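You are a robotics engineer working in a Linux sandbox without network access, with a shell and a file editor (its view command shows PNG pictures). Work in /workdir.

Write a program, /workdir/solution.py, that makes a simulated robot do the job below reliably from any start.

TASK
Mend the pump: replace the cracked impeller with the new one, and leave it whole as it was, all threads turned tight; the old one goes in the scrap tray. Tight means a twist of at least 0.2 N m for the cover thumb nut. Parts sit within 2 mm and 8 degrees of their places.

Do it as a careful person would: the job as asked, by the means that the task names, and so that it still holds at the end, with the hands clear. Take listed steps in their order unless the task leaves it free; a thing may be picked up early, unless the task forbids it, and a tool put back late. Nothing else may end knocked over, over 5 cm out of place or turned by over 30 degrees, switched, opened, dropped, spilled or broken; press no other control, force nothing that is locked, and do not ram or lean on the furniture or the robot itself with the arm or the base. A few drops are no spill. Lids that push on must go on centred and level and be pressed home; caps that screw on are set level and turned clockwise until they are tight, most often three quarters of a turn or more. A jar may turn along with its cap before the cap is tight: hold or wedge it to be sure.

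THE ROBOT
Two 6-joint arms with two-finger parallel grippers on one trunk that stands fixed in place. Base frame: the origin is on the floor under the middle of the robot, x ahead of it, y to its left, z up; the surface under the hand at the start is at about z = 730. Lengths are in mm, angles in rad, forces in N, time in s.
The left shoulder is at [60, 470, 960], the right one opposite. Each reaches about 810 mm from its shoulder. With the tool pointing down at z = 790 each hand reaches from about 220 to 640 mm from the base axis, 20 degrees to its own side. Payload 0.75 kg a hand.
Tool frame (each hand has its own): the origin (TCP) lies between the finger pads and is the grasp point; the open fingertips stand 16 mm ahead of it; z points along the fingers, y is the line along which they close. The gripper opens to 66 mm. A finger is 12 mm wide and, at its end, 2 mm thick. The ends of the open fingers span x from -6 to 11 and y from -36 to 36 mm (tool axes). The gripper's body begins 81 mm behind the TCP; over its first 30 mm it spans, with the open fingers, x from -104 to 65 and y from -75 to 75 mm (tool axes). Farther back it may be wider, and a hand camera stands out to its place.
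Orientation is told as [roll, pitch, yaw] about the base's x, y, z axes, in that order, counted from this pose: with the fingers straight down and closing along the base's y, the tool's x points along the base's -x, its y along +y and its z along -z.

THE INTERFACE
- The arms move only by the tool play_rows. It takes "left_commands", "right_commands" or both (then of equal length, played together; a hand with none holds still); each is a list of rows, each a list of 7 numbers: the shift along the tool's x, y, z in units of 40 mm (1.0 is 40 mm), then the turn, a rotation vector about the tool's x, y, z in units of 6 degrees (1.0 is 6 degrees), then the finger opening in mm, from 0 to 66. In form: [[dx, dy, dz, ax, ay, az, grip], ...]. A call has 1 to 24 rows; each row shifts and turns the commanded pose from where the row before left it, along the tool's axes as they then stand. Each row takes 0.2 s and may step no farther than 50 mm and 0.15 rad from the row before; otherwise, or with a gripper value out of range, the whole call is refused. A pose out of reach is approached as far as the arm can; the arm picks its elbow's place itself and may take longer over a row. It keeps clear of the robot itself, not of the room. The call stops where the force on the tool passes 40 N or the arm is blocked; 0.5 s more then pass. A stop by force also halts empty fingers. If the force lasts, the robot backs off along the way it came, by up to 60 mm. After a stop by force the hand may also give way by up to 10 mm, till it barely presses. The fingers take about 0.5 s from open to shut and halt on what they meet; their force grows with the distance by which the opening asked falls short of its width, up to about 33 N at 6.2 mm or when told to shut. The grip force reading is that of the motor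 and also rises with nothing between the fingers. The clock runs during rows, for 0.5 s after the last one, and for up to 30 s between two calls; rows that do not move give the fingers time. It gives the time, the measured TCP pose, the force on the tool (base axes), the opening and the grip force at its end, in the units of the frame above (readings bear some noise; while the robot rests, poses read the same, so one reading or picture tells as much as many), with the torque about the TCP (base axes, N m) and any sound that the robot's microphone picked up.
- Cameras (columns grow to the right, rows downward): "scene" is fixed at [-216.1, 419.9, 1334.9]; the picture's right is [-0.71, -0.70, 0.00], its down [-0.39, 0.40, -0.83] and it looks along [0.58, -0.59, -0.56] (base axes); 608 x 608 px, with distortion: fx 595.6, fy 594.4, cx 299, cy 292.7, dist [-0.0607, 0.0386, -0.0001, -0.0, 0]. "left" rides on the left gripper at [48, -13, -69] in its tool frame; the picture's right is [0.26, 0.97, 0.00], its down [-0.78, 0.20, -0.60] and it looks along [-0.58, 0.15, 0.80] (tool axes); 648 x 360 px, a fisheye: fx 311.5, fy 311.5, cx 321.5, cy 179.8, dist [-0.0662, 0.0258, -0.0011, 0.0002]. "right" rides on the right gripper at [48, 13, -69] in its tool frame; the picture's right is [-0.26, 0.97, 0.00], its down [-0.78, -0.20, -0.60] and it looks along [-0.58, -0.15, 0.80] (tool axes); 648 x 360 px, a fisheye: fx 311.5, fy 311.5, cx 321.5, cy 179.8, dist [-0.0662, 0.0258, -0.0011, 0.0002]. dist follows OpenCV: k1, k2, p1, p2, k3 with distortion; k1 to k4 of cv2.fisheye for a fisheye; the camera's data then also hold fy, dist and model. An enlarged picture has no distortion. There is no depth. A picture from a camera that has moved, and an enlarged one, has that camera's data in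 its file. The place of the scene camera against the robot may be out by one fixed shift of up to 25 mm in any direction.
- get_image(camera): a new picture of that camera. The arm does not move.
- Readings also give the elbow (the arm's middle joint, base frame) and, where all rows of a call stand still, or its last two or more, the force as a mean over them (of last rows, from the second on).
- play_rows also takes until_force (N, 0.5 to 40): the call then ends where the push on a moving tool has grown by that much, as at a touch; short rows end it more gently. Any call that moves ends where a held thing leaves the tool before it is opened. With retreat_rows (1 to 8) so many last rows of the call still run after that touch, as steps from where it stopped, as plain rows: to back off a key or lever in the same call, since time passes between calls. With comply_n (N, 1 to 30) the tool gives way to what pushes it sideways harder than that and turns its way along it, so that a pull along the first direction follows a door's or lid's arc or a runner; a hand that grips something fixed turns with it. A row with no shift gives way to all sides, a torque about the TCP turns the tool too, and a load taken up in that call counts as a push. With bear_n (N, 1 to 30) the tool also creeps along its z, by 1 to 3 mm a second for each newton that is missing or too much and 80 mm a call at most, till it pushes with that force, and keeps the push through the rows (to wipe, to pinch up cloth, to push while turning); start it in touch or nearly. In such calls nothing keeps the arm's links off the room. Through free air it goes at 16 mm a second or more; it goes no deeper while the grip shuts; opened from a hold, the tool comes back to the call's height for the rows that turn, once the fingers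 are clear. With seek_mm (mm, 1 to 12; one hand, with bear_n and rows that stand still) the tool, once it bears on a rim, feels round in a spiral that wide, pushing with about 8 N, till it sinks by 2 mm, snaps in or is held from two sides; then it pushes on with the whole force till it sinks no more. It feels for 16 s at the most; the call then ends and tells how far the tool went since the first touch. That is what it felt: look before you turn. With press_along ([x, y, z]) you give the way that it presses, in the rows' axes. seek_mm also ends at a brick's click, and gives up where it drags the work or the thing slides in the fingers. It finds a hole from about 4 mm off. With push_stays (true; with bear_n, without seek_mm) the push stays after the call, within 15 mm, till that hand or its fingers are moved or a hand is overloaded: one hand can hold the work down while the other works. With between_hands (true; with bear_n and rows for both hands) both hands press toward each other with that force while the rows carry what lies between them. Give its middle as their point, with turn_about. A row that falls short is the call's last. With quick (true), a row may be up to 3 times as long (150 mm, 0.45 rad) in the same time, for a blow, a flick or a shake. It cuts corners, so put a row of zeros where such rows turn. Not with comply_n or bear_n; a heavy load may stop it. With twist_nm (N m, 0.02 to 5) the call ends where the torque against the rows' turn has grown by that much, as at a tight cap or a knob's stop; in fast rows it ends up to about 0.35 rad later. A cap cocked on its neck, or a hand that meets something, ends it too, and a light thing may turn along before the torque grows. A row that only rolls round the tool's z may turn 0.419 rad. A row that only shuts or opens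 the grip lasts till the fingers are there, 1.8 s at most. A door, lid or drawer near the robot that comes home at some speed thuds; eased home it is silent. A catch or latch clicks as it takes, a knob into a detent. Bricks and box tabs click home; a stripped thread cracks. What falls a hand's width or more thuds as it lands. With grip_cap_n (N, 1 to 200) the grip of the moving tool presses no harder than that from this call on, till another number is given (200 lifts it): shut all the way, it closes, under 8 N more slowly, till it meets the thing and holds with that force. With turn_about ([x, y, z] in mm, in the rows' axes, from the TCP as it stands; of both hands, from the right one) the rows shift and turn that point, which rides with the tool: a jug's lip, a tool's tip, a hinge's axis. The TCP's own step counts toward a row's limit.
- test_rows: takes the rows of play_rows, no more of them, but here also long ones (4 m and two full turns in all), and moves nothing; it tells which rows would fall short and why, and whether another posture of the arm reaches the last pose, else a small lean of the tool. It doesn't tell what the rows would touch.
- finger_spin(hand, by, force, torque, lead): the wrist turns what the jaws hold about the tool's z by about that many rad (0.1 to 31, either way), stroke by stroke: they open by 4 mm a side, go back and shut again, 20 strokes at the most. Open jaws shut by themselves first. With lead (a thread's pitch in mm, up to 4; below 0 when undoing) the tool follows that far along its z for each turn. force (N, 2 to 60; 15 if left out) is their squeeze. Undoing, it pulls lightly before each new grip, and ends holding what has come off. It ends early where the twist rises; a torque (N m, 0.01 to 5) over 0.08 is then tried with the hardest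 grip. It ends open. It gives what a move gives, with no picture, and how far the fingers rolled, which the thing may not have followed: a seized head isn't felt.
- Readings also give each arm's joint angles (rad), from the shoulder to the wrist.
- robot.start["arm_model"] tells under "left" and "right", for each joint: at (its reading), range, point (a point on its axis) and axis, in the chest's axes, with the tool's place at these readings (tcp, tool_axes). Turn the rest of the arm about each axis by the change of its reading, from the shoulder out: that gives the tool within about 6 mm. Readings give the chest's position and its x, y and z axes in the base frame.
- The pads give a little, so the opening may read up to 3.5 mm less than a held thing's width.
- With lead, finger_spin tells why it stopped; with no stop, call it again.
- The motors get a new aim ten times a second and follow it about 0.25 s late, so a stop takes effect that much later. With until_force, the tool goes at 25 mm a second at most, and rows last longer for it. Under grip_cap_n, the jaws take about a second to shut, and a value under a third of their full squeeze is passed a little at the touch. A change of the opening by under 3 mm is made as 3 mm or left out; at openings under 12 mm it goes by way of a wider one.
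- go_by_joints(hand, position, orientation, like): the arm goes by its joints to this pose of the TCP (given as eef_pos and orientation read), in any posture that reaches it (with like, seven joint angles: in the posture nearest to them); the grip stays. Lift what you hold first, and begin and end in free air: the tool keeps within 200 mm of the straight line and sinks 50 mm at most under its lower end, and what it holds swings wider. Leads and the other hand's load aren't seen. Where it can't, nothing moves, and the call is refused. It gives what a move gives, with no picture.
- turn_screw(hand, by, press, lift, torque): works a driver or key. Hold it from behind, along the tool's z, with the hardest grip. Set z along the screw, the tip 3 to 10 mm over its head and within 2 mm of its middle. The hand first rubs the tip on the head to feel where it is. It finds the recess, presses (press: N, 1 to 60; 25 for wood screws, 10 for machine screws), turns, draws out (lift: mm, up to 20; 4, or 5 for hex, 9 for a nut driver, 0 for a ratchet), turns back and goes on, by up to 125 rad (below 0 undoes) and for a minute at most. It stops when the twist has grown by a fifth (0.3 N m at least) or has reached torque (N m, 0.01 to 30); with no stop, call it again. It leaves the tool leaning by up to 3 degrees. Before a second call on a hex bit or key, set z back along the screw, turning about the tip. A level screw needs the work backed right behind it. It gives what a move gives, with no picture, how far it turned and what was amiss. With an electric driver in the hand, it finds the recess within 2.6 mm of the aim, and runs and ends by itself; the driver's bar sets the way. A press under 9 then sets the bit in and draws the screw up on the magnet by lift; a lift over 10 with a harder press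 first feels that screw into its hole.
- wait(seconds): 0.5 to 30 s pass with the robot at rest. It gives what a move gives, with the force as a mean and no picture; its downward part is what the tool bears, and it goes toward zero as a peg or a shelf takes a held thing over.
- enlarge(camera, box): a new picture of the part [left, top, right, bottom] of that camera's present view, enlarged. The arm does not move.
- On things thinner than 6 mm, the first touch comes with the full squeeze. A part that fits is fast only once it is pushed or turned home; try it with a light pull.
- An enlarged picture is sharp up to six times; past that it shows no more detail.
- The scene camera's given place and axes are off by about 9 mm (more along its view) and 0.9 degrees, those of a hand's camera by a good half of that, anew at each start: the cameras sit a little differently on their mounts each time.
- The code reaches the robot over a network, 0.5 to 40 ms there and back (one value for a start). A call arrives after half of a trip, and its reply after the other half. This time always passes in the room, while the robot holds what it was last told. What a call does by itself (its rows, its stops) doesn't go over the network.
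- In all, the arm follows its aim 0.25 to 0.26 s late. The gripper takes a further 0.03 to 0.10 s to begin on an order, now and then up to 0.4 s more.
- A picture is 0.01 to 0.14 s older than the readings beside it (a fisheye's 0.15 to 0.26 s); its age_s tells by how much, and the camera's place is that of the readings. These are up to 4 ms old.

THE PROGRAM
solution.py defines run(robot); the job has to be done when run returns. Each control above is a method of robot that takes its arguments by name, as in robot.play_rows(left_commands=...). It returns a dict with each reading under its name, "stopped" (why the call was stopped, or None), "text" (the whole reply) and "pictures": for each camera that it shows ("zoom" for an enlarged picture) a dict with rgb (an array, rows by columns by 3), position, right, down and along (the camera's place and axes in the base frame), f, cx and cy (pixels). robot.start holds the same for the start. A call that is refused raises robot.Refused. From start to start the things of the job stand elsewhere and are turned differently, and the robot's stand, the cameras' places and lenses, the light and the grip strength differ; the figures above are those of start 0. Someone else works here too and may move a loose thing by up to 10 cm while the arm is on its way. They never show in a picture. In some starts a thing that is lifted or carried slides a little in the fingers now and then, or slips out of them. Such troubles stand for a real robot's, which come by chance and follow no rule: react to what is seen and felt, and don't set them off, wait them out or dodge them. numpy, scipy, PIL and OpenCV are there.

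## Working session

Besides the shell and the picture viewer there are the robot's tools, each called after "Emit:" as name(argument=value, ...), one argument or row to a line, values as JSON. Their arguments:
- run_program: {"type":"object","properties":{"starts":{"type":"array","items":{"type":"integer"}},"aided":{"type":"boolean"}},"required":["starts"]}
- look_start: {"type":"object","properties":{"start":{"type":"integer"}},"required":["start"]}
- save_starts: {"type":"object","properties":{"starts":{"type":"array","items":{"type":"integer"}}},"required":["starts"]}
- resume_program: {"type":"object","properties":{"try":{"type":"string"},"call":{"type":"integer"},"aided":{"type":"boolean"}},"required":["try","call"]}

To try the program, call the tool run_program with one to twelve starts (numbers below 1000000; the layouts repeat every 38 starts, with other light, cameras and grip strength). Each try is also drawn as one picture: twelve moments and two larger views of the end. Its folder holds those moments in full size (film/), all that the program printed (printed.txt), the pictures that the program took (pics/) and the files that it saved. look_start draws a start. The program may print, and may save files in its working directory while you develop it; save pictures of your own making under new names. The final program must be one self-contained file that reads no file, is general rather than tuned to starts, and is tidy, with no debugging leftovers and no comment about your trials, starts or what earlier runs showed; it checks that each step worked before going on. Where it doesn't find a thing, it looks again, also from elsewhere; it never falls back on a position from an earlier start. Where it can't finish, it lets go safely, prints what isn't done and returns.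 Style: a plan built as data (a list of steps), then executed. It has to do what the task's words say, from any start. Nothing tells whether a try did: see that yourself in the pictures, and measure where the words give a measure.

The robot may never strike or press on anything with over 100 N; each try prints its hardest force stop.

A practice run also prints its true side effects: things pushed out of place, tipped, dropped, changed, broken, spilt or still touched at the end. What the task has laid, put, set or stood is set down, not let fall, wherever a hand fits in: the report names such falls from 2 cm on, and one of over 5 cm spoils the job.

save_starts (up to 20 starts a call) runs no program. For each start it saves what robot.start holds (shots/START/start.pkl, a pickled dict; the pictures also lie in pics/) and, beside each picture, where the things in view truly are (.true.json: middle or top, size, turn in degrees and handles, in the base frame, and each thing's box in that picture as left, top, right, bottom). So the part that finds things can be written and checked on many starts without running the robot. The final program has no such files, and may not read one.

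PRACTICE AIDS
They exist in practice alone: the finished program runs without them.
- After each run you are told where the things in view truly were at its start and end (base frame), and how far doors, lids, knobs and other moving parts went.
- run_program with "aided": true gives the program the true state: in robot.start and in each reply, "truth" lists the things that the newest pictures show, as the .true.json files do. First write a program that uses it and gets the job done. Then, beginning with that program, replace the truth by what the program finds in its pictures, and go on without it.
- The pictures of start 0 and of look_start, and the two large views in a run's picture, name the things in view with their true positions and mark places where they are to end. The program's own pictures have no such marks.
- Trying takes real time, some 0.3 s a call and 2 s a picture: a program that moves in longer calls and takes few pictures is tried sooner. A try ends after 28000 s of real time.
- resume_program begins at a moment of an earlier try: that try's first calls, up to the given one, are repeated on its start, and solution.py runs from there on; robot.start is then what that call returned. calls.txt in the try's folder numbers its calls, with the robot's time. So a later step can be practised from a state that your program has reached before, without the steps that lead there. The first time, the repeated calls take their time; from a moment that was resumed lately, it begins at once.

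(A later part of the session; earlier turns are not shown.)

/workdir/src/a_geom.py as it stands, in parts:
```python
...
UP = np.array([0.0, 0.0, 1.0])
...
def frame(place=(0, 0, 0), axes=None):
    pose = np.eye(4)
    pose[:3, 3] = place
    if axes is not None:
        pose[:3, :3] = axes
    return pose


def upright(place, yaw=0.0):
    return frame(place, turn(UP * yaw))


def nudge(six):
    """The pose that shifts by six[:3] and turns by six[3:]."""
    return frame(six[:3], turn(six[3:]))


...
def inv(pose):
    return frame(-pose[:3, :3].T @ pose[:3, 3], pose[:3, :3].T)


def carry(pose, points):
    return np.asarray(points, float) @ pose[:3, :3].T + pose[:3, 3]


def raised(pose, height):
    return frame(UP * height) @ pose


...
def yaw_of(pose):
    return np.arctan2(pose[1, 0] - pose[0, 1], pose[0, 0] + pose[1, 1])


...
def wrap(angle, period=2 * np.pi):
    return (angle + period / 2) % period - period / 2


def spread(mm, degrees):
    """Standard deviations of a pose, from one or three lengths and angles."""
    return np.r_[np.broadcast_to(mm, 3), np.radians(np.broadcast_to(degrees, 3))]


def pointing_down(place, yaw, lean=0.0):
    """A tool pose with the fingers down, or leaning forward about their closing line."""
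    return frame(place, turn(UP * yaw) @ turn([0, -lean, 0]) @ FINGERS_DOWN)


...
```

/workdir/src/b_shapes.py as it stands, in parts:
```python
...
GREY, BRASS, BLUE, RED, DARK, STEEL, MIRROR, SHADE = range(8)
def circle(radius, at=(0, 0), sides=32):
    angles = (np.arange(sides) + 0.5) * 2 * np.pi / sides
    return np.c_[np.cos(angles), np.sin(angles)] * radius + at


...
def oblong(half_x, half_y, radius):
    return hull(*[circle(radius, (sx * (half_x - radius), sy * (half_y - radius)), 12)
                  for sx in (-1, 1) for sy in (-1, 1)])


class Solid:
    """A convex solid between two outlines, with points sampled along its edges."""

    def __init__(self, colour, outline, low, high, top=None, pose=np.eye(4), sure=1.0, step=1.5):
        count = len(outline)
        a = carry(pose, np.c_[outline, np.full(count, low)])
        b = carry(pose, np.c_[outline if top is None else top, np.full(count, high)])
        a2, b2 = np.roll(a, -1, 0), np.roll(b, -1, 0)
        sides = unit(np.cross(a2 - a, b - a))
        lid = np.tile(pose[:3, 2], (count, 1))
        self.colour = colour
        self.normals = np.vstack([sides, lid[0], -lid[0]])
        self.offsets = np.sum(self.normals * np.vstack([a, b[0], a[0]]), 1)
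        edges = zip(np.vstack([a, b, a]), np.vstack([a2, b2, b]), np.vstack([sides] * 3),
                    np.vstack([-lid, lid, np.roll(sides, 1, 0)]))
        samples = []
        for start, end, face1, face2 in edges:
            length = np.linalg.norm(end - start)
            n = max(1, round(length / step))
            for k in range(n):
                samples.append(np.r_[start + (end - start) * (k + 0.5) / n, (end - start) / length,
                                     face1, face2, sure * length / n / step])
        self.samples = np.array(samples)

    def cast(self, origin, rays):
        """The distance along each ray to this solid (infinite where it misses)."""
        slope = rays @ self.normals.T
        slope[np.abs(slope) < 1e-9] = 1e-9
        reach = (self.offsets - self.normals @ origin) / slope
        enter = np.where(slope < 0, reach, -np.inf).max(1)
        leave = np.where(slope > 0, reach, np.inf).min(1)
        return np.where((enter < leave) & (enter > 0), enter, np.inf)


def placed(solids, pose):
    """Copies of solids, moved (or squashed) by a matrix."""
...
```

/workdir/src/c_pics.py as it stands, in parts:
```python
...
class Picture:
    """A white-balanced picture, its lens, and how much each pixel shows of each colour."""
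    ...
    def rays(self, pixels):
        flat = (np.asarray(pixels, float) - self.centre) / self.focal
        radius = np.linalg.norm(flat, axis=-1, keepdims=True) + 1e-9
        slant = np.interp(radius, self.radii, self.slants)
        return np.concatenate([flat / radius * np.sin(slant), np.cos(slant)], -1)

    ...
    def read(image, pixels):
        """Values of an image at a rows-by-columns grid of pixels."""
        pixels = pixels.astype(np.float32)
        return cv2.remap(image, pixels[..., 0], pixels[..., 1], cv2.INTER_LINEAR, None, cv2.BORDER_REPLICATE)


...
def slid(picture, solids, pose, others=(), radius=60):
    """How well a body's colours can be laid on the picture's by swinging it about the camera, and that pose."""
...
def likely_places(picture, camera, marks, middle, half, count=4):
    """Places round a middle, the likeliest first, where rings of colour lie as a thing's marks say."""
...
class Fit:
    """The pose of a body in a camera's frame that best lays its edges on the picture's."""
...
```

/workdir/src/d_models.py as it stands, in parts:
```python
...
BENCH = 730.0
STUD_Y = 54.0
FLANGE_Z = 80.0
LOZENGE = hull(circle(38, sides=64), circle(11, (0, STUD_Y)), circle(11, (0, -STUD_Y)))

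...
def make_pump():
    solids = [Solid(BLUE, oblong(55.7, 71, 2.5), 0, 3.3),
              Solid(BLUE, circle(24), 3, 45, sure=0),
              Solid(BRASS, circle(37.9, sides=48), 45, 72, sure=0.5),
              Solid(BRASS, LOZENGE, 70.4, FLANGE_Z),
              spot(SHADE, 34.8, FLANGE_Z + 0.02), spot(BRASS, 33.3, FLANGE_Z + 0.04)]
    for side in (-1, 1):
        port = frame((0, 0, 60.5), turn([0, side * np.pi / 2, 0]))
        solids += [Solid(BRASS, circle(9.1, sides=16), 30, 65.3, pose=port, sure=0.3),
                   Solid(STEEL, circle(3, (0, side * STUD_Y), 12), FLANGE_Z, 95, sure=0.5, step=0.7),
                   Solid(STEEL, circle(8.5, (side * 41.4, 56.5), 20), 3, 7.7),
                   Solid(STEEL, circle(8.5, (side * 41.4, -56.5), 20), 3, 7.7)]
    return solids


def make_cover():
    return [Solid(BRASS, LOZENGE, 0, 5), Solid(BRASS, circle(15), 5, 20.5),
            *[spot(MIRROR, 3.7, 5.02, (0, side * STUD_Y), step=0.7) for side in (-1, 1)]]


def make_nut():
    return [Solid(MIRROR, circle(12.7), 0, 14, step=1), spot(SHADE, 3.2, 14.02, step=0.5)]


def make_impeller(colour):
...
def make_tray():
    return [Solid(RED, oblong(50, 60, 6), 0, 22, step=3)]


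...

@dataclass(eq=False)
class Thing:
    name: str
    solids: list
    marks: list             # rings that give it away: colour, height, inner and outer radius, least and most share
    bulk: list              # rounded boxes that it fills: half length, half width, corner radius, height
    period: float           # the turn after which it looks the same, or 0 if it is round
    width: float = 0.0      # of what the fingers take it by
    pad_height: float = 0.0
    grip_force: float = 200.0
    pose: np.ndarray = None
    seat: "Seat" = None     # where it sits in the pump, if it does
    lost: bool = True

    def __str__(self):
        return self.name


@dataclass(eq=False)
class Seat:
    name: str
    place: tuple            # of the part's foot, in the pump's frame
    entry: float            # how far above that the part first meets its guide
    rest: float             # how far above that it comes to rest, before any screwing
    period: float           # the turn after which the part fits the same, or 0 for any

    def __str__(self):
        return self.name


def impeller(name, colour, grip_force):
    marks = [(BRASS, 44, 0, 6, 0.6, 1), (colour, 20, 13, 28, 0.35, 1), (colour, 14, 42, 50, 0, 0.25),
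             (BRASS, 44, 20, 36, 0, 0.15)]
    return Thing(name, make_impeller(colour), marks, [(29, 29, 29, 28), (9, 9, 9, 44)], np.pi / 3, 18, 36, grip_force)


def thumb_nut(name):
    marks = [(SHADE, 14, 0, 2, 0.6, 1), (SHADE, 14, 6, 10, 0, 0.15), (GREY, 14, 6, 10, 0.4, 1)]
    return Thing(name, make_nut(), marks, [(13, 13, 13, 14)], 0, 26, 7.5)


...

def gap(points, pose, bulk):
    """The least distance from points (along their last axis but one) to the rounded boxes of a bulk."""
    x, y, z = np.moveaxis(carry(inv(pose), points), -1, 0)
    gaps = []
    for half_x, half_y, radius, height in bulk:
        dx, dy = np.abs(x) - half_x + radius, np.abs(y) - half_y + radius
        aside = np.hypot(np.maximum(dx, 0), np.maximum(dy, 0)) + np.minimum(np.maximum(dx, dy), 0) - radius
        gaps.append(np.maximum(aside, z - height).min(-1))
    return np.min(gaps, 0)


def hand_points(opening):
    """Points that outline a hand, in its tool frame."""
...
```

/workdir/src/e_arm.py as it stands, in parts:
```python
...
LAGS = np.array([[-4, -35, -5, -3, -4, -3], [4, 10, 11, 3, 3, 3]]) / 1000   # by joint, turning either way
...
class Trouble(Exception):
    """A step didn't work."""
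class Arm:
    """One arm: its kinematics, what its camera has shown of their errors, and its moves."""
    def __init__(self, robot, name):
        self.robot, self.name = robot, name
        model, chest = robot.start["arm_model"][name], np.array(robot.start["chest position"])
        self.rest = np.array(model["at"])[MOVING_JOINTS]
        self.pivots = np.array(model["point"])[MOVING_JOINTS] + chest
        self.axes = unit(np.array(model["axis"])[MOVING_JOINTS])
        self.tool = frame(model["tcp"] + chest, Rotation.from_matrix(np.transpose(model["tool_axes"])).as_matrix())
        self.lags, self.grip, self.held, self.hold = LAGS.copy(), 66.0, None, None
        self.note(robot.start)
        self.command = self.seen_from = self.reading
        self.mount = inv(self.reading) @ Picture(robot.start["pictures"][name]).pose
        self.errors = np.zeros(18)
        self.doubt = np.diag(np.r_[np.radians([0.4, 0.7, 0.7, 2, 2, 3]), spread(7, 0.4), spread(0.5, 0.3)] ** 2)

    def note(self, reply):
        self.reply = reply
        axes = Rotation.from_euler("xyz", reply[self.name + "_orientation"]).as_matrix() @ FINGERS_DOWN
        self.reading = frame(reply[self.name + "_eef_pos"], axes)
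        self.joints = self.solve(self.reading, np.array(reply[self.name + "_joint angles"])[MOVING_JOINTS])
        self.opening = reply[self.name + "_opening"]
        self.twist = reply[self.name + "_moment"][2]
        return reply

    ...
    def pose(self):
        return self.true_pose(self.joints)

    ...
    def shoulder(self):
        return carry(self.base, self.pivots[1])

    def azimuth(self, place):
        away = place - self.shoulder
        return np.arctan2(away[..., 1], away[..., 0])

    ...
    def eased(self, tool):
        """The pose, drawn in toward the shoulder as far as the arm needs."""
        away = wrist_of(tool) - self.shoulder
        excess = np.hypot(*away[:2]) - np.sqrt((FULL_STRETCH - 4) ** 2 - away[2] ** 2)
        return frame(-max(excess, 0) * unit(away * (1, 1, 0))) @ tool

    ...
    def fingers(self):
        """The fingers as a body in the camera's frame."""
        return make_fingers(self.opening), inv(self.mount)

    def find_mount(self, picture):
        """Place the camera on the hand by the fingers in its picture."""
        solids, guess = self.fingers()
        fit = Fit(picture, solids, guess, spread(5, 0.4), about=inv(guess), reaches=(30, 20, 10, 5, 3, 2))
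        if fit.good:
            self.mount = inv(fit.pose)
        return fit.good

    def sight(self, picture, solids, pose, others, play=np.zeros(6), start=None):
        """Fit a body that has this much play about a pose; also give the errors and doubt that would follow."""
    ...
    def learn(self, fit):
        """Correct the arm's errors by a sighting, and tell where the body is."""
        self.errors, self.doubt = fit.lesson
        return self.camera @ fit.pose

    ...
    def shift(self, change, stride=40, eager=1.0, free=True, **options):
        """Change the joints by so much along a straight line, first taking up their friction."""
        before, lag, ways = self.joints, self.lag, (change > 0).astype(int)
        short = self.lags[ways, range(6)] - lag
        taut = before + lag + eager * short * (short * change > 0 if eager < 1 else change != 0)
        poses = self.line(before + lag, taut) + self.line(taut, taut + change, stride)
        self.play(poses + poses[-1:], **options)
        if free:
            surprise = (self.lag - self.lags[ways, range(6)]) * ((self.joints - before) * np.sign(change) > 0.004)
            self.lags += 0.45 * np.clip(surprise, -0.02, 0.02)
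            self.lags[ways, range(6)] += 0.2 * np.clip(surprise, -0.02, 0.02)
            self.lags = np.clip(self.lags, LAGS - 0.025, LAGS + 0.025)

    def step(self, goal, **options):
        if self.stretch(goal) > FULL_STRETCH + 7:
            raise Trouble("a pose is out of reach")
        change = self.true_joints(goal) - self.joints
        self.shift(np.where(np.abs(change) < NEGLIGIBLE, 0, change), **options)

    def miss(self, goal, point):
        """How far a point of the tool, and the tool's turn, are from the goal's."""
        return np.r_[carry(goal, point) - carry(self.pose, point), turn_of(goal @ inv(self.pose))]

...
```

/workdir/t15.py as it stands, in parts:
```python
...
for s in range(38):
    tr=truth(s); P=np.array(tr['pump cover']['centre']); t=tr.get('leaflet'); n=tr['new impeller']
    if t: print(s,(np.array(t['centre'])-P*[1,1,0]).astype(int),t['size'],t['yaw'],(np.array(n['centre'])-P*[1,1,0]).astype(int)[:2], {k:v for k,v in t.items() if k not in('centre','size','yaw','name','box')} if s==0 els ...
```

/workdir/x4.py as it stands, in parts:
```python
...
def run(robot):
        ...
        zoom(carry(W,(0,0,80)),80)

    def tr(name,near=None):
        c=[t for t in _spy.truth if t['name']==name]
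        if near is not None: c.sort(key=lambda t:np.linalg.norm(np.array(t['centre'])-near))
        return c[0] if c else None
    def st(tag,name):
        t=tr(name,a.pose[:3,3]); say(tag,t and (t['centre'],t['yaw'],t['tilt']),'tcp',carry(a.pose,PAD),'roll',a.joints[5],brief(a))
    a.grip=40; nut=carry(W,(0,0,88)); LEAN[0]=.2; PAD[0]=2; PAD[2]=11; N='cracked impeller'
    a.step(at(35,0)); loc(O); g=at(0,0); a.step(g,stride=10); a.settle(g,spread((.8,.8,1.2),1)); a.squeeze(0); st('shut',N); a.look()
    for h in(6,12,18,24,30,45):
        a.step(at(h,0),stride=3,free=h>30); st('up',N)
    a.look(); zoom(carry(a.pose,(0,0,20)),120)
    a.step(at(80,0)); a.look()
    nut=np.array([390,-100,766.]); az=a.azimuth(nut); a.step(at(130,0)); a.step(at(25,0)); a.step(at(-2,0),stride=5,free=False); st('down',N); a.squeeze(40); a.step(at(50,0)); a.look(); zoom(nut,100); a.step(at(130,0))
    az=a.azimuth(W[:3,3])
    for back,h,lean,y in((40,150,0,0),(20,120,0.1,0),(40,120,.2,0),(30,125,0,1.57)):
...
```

View /workdir/v/a.png

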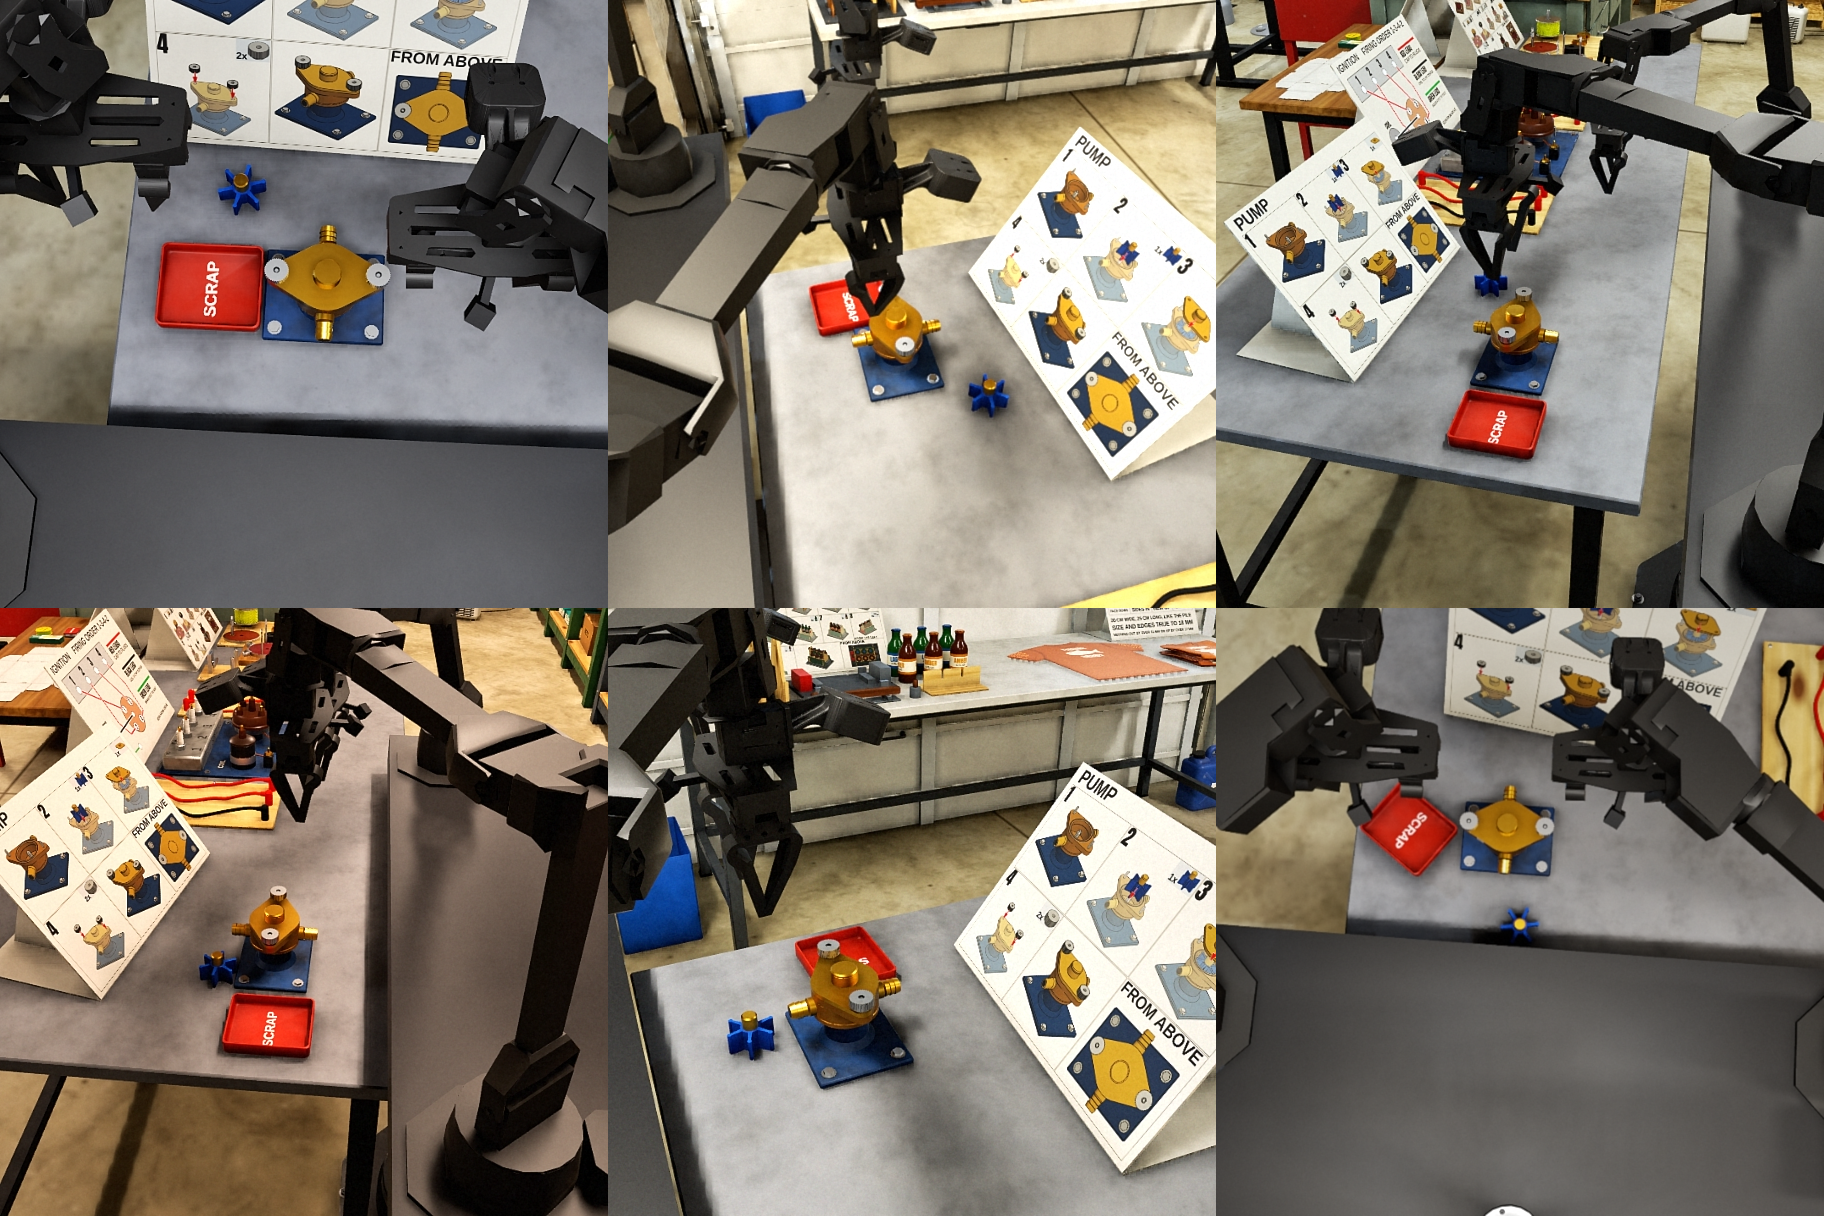

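```bash
cd /workdir; cp -r src src_v0; python - <<'E'
import re
def sub(f,a,b):
    s=open(f).read(); assert s.count(a)==1,(f,a,s.count(a)); open(f,'w').write(s.replace(a,b))
f='src/b_shapes.py'
sub(f,'''    """A convex solid between two outlines, with points sampled along its edges."""

    def __init__(self, colour, outline, low, high, top=None, pose=np.eye(4), sure=1.0, step=1.5):
''','''    """A convex solid between two outlines, with points sampled along its edges."""

    def __init__(self, colour, outline, low, high, top=None, pose=np.eye(4), sure=1.0, step=1.5, bore=None):
        """sure: the weight of its edges; bore: the radius and floor of a hole down the z axis."""
''')
sub(f,"        self.colour = colour\n","        self.colour, self.bore = colour, bore\n")
sub(f,'''        return np.where((enter < leave) & (enter > 0), enter, np.inf)
''','''        if self.bore:
            radius, floor = self.bore
            a, b, c = np.sum(rays[:, :2] ** 2, 1) + 1e-9, rays[:, :2] @ origin[:2], origin[:2] @ origin[:2]
            half = np.sqrt(np.maximum(b * b - a * (c - radius ** 2), 0)) / a
            beyond = np.minimum(half - b / a, (floor - origin[2]) / np.minimum(rays[:, 2], -1e-9))
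            enter = np.where(np.abs(enter + b / a) < half, beyond, enter)
        return np.where((enter < leave) & (enter > 0), enter, np.inf)
''')
f='src/d_models.py'
sub(f,'''    solids = [Solid(BLUE, oblong(55.7, 71, 2.5), 0, 3.3),
              Solid(BLUE, circle(24), 3, 45, sure=0),
              Solid(BRASS, circle(37.9, sides=48), 45, 72, sure=0.5),
              Solid(BRASS, LOZENGE, 70.4, FLANGE_Z),
              spot(SHADE, 34.8, FLANGE_Z + 0.02), spot(BRASS, 33.3, FLANGE_Z + 0.04)]
''','''    bore = (30, SHAFT_Z - 0.5)
    solids = [Solid(BLUE, oblong(55.7, 71, 2.5), 0, 3.3),
              Solid(BLUE, circle(24), 3, 45, sure=0),
              Solid(BRASS, circle(37.9, sides=48), 45, 72, sure=0.5, bore=bore),
              Solid(BRASS, LOZENGE, 70.4, FLANGE_Z, bore=bore),
              spot(SHADE, 34.8, FLANGE_Z + 0.02, bore=bore), spot(BRASS, 33.3, FLANGE_Z + 0.04, bore=bore)]
''')
sub(f,"FLANGE_Z = 80.0\n","SHAFT_Z = 52.0\nFLANGE_Z = 80.0\n")
s=open(f).read()
a=s.index('@dataclass(eq=False)\nclass Thing'); b=s.index('def gap(')
s=s[:a]+'''@dataclass(eq=False)
class Seat:
    place: tuple            # of the part's foot, in the pump's frame
    entry: float            # how far above that the part first meets its guide
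    rest: float             # how far above that it comes to rest, before any screwing
    period: float           # the turn after which the part fits the same


@dataclass(eq=False)
class Thing:
    name: str
    solids: list
    marks: list             # rings that give it away: colour, height, inner and outer radius, least and most share
    bulk: list              # rounded boxes that it fills: half length, half width, corner radius, height
    period: float           # the turn after which it looks the same, or 0 if it is round
    width: float = 0.0      # of what the fingers take it by
    waist: float = 0.0      # the height at which they take it
    pad: tuple = (2.5, 0, 11)   # the point of the tool that goes there
    grip_force: float = 200.0
    seat: Seat = None       # where it belongs in the pump
    seated: bool = False
    lost: bool = True       # whether pose is only where to begin looking
    pose: np.ndarray = None
    undone: float = 0.0     # how far a nut is turned back from tight

    def __str__(self):
        return self.name

    @property
    def points(self):
        points = np.vstack([solid.samples[:, :3] for solid in self.solids])
        return points[::len(points) // 60]

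    def hold(self, yaw, lean):
        """Its pose in the frame of a tool that takes it."""
        return frame(self.pad) @ inv(pointing_down(UP * self.waist, yaw, lean))


def impeller(name, colour, grip_force):
    marks = [(BRASS, 44, 0, 6, 0.6, 1), (colour, 20, 13, 28, 0.35, 1), (colour, 14, 42, 50, 0, 0.25),
             (BRASS, 44, 20, 36, 0, 0.15)]
    return Thing(name, make_impeller(colour), marks, [(29, 29, 29, 28), (9, 9, 9, 44)], np.pi / 3, 18, 36,
                 grip_force=grip_force, seat=Seat((0, 0, SHAFT_Z), 28, 0, np.pi / 3))


def thumb_nut(name, side):
    marks = [(SHADE, 14, 0, 2, 0.6, 1), (SHADE, 14, 6, 10, 0, 0.15), (GREY, 14, 6, 10, 0.4, 1)]
    return Thing(name, make_nut(), marks, [(13, 13, 13, 14)], 0, 26, 7.5, (0.4, 0, 11),
                 seat=Seat((0, side * STUD_Y, FLANGE_Z + 5), 11, 6, np.pi / 6))


def pump_cover():
    marks = [(BRASS, 5, 0, 34, 0.85, 1), (BRASS, 5, 72, 84, 0, 0.1), (BLUE, 3, 0, 60, 0, 0.1)]
    bulk = [(38, 38, 38, 5), (22, 65, 22, 5), (15, 15, 15, 21)]
    return Thing("cover", make_cover(), marks, bulk, np.pi, 30, 13, seat=Seat((0, 0, FLANGE_Z), 16, 0, 2 * np.pi))


def pump_body():
    marks = [(BRASS, 83, 0, 34, 0.85, 1), (BLUE, 3, 0, 60, 0.15, 1), (BRASS, 70, 80, 96, 0, 0.05)]
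    bulk = [(56, 71, 3, 8), (66, 10, 1, 70), (38, 38, 38, 101), (22, 67, 22, 101)]
    return Thing("pump", make_pump(), marks, bulk, np.pi)


def scrap_tray():
    marks = [(RED, 10, 0, 42, 0.7, 1), (RED, 12, 88, 100, 0, 0.05)]
    return Thing("scrap tray", make_tray(), marks, [(60, 50, 6, 22)], np.pi)


'''+s[b:]
s=s.replace("Solid(RED, oblong(50, 60, 6), 0, 22, step=3)","Solid(RED, oblong(60, 50, 6), 0, 22)")
open(f,'w').write(s)
f='src/e_arm.py'
sub(f,"self.twist = reply[self.name + \"_moment\"][2]","self.twist = -axes[:, 2] @ reply[self.name + \"_moment\"]\n        self.pinch = reply[self.name + \"_finger_force\"]")
sub(f,"LAGS - 0.025, LAGS + 0.025","LAGS - 0.06, LAGS + 0.06")
E
cat > src/f_scene.py <<'E'
# ---------------------------------------------------------------- what is where

TRAVEL_Z = 846.0
PLATFORM = upright((-320, 0, BENCH)), [(500, 900, 1, 105)]
WORK_AREA = np.array([400.0, 20.0, BENCH])
NO_PLAY = np.zeros(6)


class Scene:
    """The things of the job, where they are thought to be, and the ways of finding that out."""

    def __init__(self, robot):
        self.robot = robot
        self.arms = [Arm(robot, "left"), Arm(robot, "right")]
        self.pump, self.cover, self.tray = pump_body(), pump_cover(), scrap_tray()
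        self.old, self.new = impeller("cracked impeller", DARK, 200), impeller("new impeller", BLUE, 4)
        self.nuts = [thumb_nut("left thumb nut", 1), thumb_nut("right thumb nut", -1)]
        self.things = [self.pump, self.cover, self.tray, self.old, self.new, *self.nuts]
        for thing in self.things:
            thing.pose = upright(WORK_AREA)
        for part in [self.old, self.cover, *self.nuts]:
            part.seated, part.pose = True, self.seat_of(part)

    def seat_of(self, part, yaw=0.0):
        return self.pump.pose @ upright(part.seat.place, yaw)

    def holder(self, thing):
        return next((arm for arm in self.arms if arm.held is thing), None)

    def members(self, thing):
        """A thing and the parts that sit in it."""
        return [thing] + [part for part in self.things if part.seated and thing is self.pump]

    def solids(self, thing):
        solids = list(thing.solids)
        for part in self.members(thing)[1:]:
            if not (self.cover.seated and part in (self.old, self.new)):
                solids += placed(part.solids, inv(thing.pose) @ part.pose)
        return solids

    def put_at(self, thing, pose):
        change = pose @ inv(thing.pose)
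        for member in self.members(thing):
            member.pose, member.lost = change @ member.pose, False

    def backdrop(self, arm, thing):
        """What else the arm's camera has before it."""
        rest = [other for other in self.things if not other.lost and other not in self.members(thing)]
        return [arm.fingers()] + [(other.solids, inv(arm.camera) @ other.pose) for other in rest]

    # ---- moving about

    def aloft(self, arm, tool):
        """The pose, raised till the hand and its load pass over everything."""
        points = hand_points(arm.grip)
        if arm.held:
            points = np.vstack([points, carry(arm.hold, arm.held.points)])
        return arm.eased(raised(tool, max(TRAVEL_Z - carry(tool, points)[:, 2].min(), 0)))

    def rise(self, arm):
        goal = self.aloft(arm, arm.pose)
        if goal[2, 3] > arm.pose[2, 3] + 3:
            arm.step(goal, stride=20)

    def rest(self, arm):
        goal = pointing_down((280, np.sign(arm.shoulder[1]) * 380, 1050), 0)
        if np.linalg.norm(goal[:3, 3] - arm.pose[:3, 3]) > 60:
            self.rise(arm)
            arm.step(raised(arm.pose, 20) if arm.held else arm.pose)  if False else None
            arm.step(goal)

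    def travel(self, arm, goal):
        """Go over everything to a pose, with the other arm out of the way."""
        self.rest(self.arms[arm is self.arms[0]])
        if np.linalg.norm(arm.miss(goal, (0, 0, 0)) * (1, 1, 0, 60, 60, 60)) > 10:
            self.rise(arm)
            above = self.aloft(arm, goal)
            if above[2, 3] > goal[2, 3] + 3:
                arm.step(above)
        arm.step(goal, stride=20 if goal[2, 3] < arm.pose[2, 3] - 3 and arm.pose[2, 3] < 920 else 40)

    def view(self, arm, point, height, swing=0.0):
        """Bring the camera so high over a point, looking at it past the open fingers."""
        yaw = arm.azimuth(point) + swing
        back = 0.3 * height - 48
        tool = pointing_down(point + (-back * np.cos(yaw), -back * np.sin(yaw), height - 69), yaw)
        if not arm.held:
            arm.grip = 66.0
        self.travel(arm, self.aloft(arm, tool))

    # ---- seeing

    def look(self, arm):
        """Take a picture; check by it how the load is held and, if the pump shows, where the arm is."""
        picture = arm.look()
        if arm.held:
            self.check_hold(arm, picture)
        picture.has_pump = False
        if not self.pump.lost:
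            fit = arm.sight(picture, self.solids(self.pump), self.pump.pose, self.backdrop(arm, self.pump))
            picture.has_pump = fit.support > 0.55 and fit.seen > 60
            report(self, arm, picture, fit, 'pump', picture.has_pump)  #D
            if picture.has_pump:
                arm.learn(fit)
        if arm.held:
            arm.held.pose = arm.pose @ arm.hold
        return picture

    def check_hold(self, arm, picture):
        """Find how the held thing sits between the fingers."""
        thing = arm.held
        if not arm.holds(thing):
            raise Trouble(f"the {thing} is no longer in the fingers")
        guess, about = inv(arm.mount) @ arm.hold, inv(arm.hold) @ frame(thing.pad)
        others = self.backdrop(arm, thing)
        fit = Fit(picture, thing.solids, guess, spread((2, 0.4, 2), (0.7, 3, 3)), others, about)
        if fit.support < 0.6:
            for tilt in (0, -0.25, 0.25):
                start = slid(picture, thing.solids, guess @ about @ nudge([0, 0, 0, 0, tilt, 0]) @ inv(about), others, 40)[1]
                other = Fit(picture, thing.solids, guess, spread((6, 0.4, 6), (1, 12, 8)), others, about,
                            (14, 10, 8, 5, 3, 2), start)
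                if other.support > fit.support + 0.1:
                    fit = other
        picture.has_load = fit.good
        report_hold(self, arm, picture, fit)  #D
        if fit.good:
            arm.hold = arm.mount @ fit.pose

    def spot(self, arm, picture, thing, middle, half):
        """Look for a thing anywhere on the bench round a middle."""
        solids, others, fits = self.solids(thing), self.backdrop(arm, thing), []
        for place in likely_places(picture, arm.camera, thing.marks, np.r_[middle[:2], BENCH], half):
            poses = [upright(place, yaw_of(thing.pose) + wrap(yaw, thing.period or 1))
                     for yaw in np.arange(0, thing.period + 0.01, 0.26)]
            if self.taken(thing, poses[0]):
                continue
            starts = [slid(picture, solids, inv(arm.camera) @ pose, others, 12) for pose in poses]
            best = np.argmax([score for score, _ in starts])
            fit = arm.sight(picture, solids, poses[best], others, spread((15, 15, 0.3), (0.2, 0.2, 15)), starts[best][1])
            report(self, arm, picture, fit, f'spot {thing} {place[:2].round()}', fit.support > 0.6 and fit.seen > 30)  #D
            if fit.support > 0.6 and fit.seen > 30:
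                fits.append(fit)
        if fits:
            self.put_at(thing, arm.learn(max(fits, key=lambda fit: fit.support ** 2 * fit.seen)))
        return bool(fits)

    def taken(self, thing, pose):
        """Whether a place on the bench is known to be another thing's."""
        others = [other for other in self.things
                  if not (other.lost or other.seated or other is thing or other is self.tray or self.holder(other))]
        return any(gap(pose[None, :3, 3], other.pose, other.bulk) < 0 for other in others)

    def resight(self, arm, thing):
        """Take a new look at a thing that is expected under the hand."""
        picture = self.look(arm)
        if thing.seated:
            if not picture.has_pump:
                self.calibrate(arm)
                raise Trouble("the pump didn't show as expected")
            return
        play = spread((3, 3, 0.3), (0.2, 0.2, 5 if thing.period else 0.1))
        fit = arm.sight(picture, thing.solids, thing.pose, self.backdrop(arm, thing), play)
        report(self, arm, picture, fit, f'resight {thing}', fit.support > 0.6 and fit.seen > 30)  #D
        if fit.support > 0.6 and fit.seen > 30:
            self.put_at(thing, arm.learn(fit))
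        elif not self.spot(arm, picture, thing, thing.pose[:3, 3], (150, 150)):
            thing.lost = True
            raise Trouble(f"the {thing} is not where it was")

    def nearest(self, point):
        busy = [arm for arm in self.arms if arm.held]
        return min(busy or self.arms, key=lambda arm: np.linalg.norm(point - arm.shoulder))

    def search(self, thing):
        """Look for a thing where it was last, round about that, and then over the whole bench."""
        last = np.r_[thing.pose[:2, 3], BENCH]
        views = [(last, 250, swing) for swing in (0, 1.4, -1.4)] if thing.seen else []
        wide = [WORK_AREA + (x, y, 0) for x in (-110, 70) for y in (140, -140)]
        wide.sort(key=lambda point: np.linalg.norm(point - last))
        views += [(point, height, swing) for height, swing in ((350, 0.5), (240, -1.2)) for point in wide]
        for point, height, swing in views:
            arm = self.nearest(point)
            self.view(arm, point, height, swing * np.sign(arm.shoulder[1]))
            picture = self.look(arm)
            if self.spot(arm, picture, thing, WORK_AREA, (250, 400)):
                return
        raise Trouble(f"the {thing} can't be found")

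    def calibrate(self, arm):
        """Learn an arm's errors from views of the pump."""
        sightings = 0
        for height, swing in ((170, 0.0), (140, 1.0), (150, -1.0), (220, 0.5)):
            self.view(arm, carry(self.pump.pose, UP * FLANGE_Z), height, swing * np.sign(arm.shoulder[1]))
            picture = self.look(arm)
            self.glance(arm, picture)
            sightings += picture.has_pump
            if sightings == 2:
                return
        raise Trouble("the pump can't be made out")

    def glance(self, arm, picture):
        """Note whatever is still to be found in a picture."""
        for thing in (self.pump, self.new, self.tray):
            if thing.lost:
                self.spot(arm, picture, thing, WORK_AREA, (250, 400))

    def survey(self):
        for arm in self.arms:
            pictures = [Picture(self.robot.start["pictures"][arm.name])]
            if not arm.find_mount(pictures[0]):
                arm.find_mount(arm.look())
            if self.pump.lost:
                self.spot(arm, pictures[0], self.pump, WORK_AREA, (250, 400))
        if self.pump.lost:
            self.search(self.pump)
        arm = self.nearest(self.pump.pose[:3, 3])
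        self.view(arm, carry(self.pump.pose, UP * FLANGE_Z), 190)
        self.pump.lost = True
        if not self.spot(arm, arm.look(), self.pump, self.pump.pose[:3, 3], (100, 100)):
            raise Trouble("the pump can't be made out")
        yaw = wrap(yaw_of(self.pump.pose), np.pi)
        self.put_at(self.pump, upright((*self.pump.pose[:2, 3], BENCH), yaw if abs(yaw) > 0.2 else 0.0))
        for arm in sorted(self.arms, key=lambda other: other is not arm):
            self.calibrate(arm)
        for thing in (self.new, self.tray):
            if thing.lost:
                self.search(thing)
E
sed -i '/if False else None/d' src/f_scene.py
```

```text
(no output)
```

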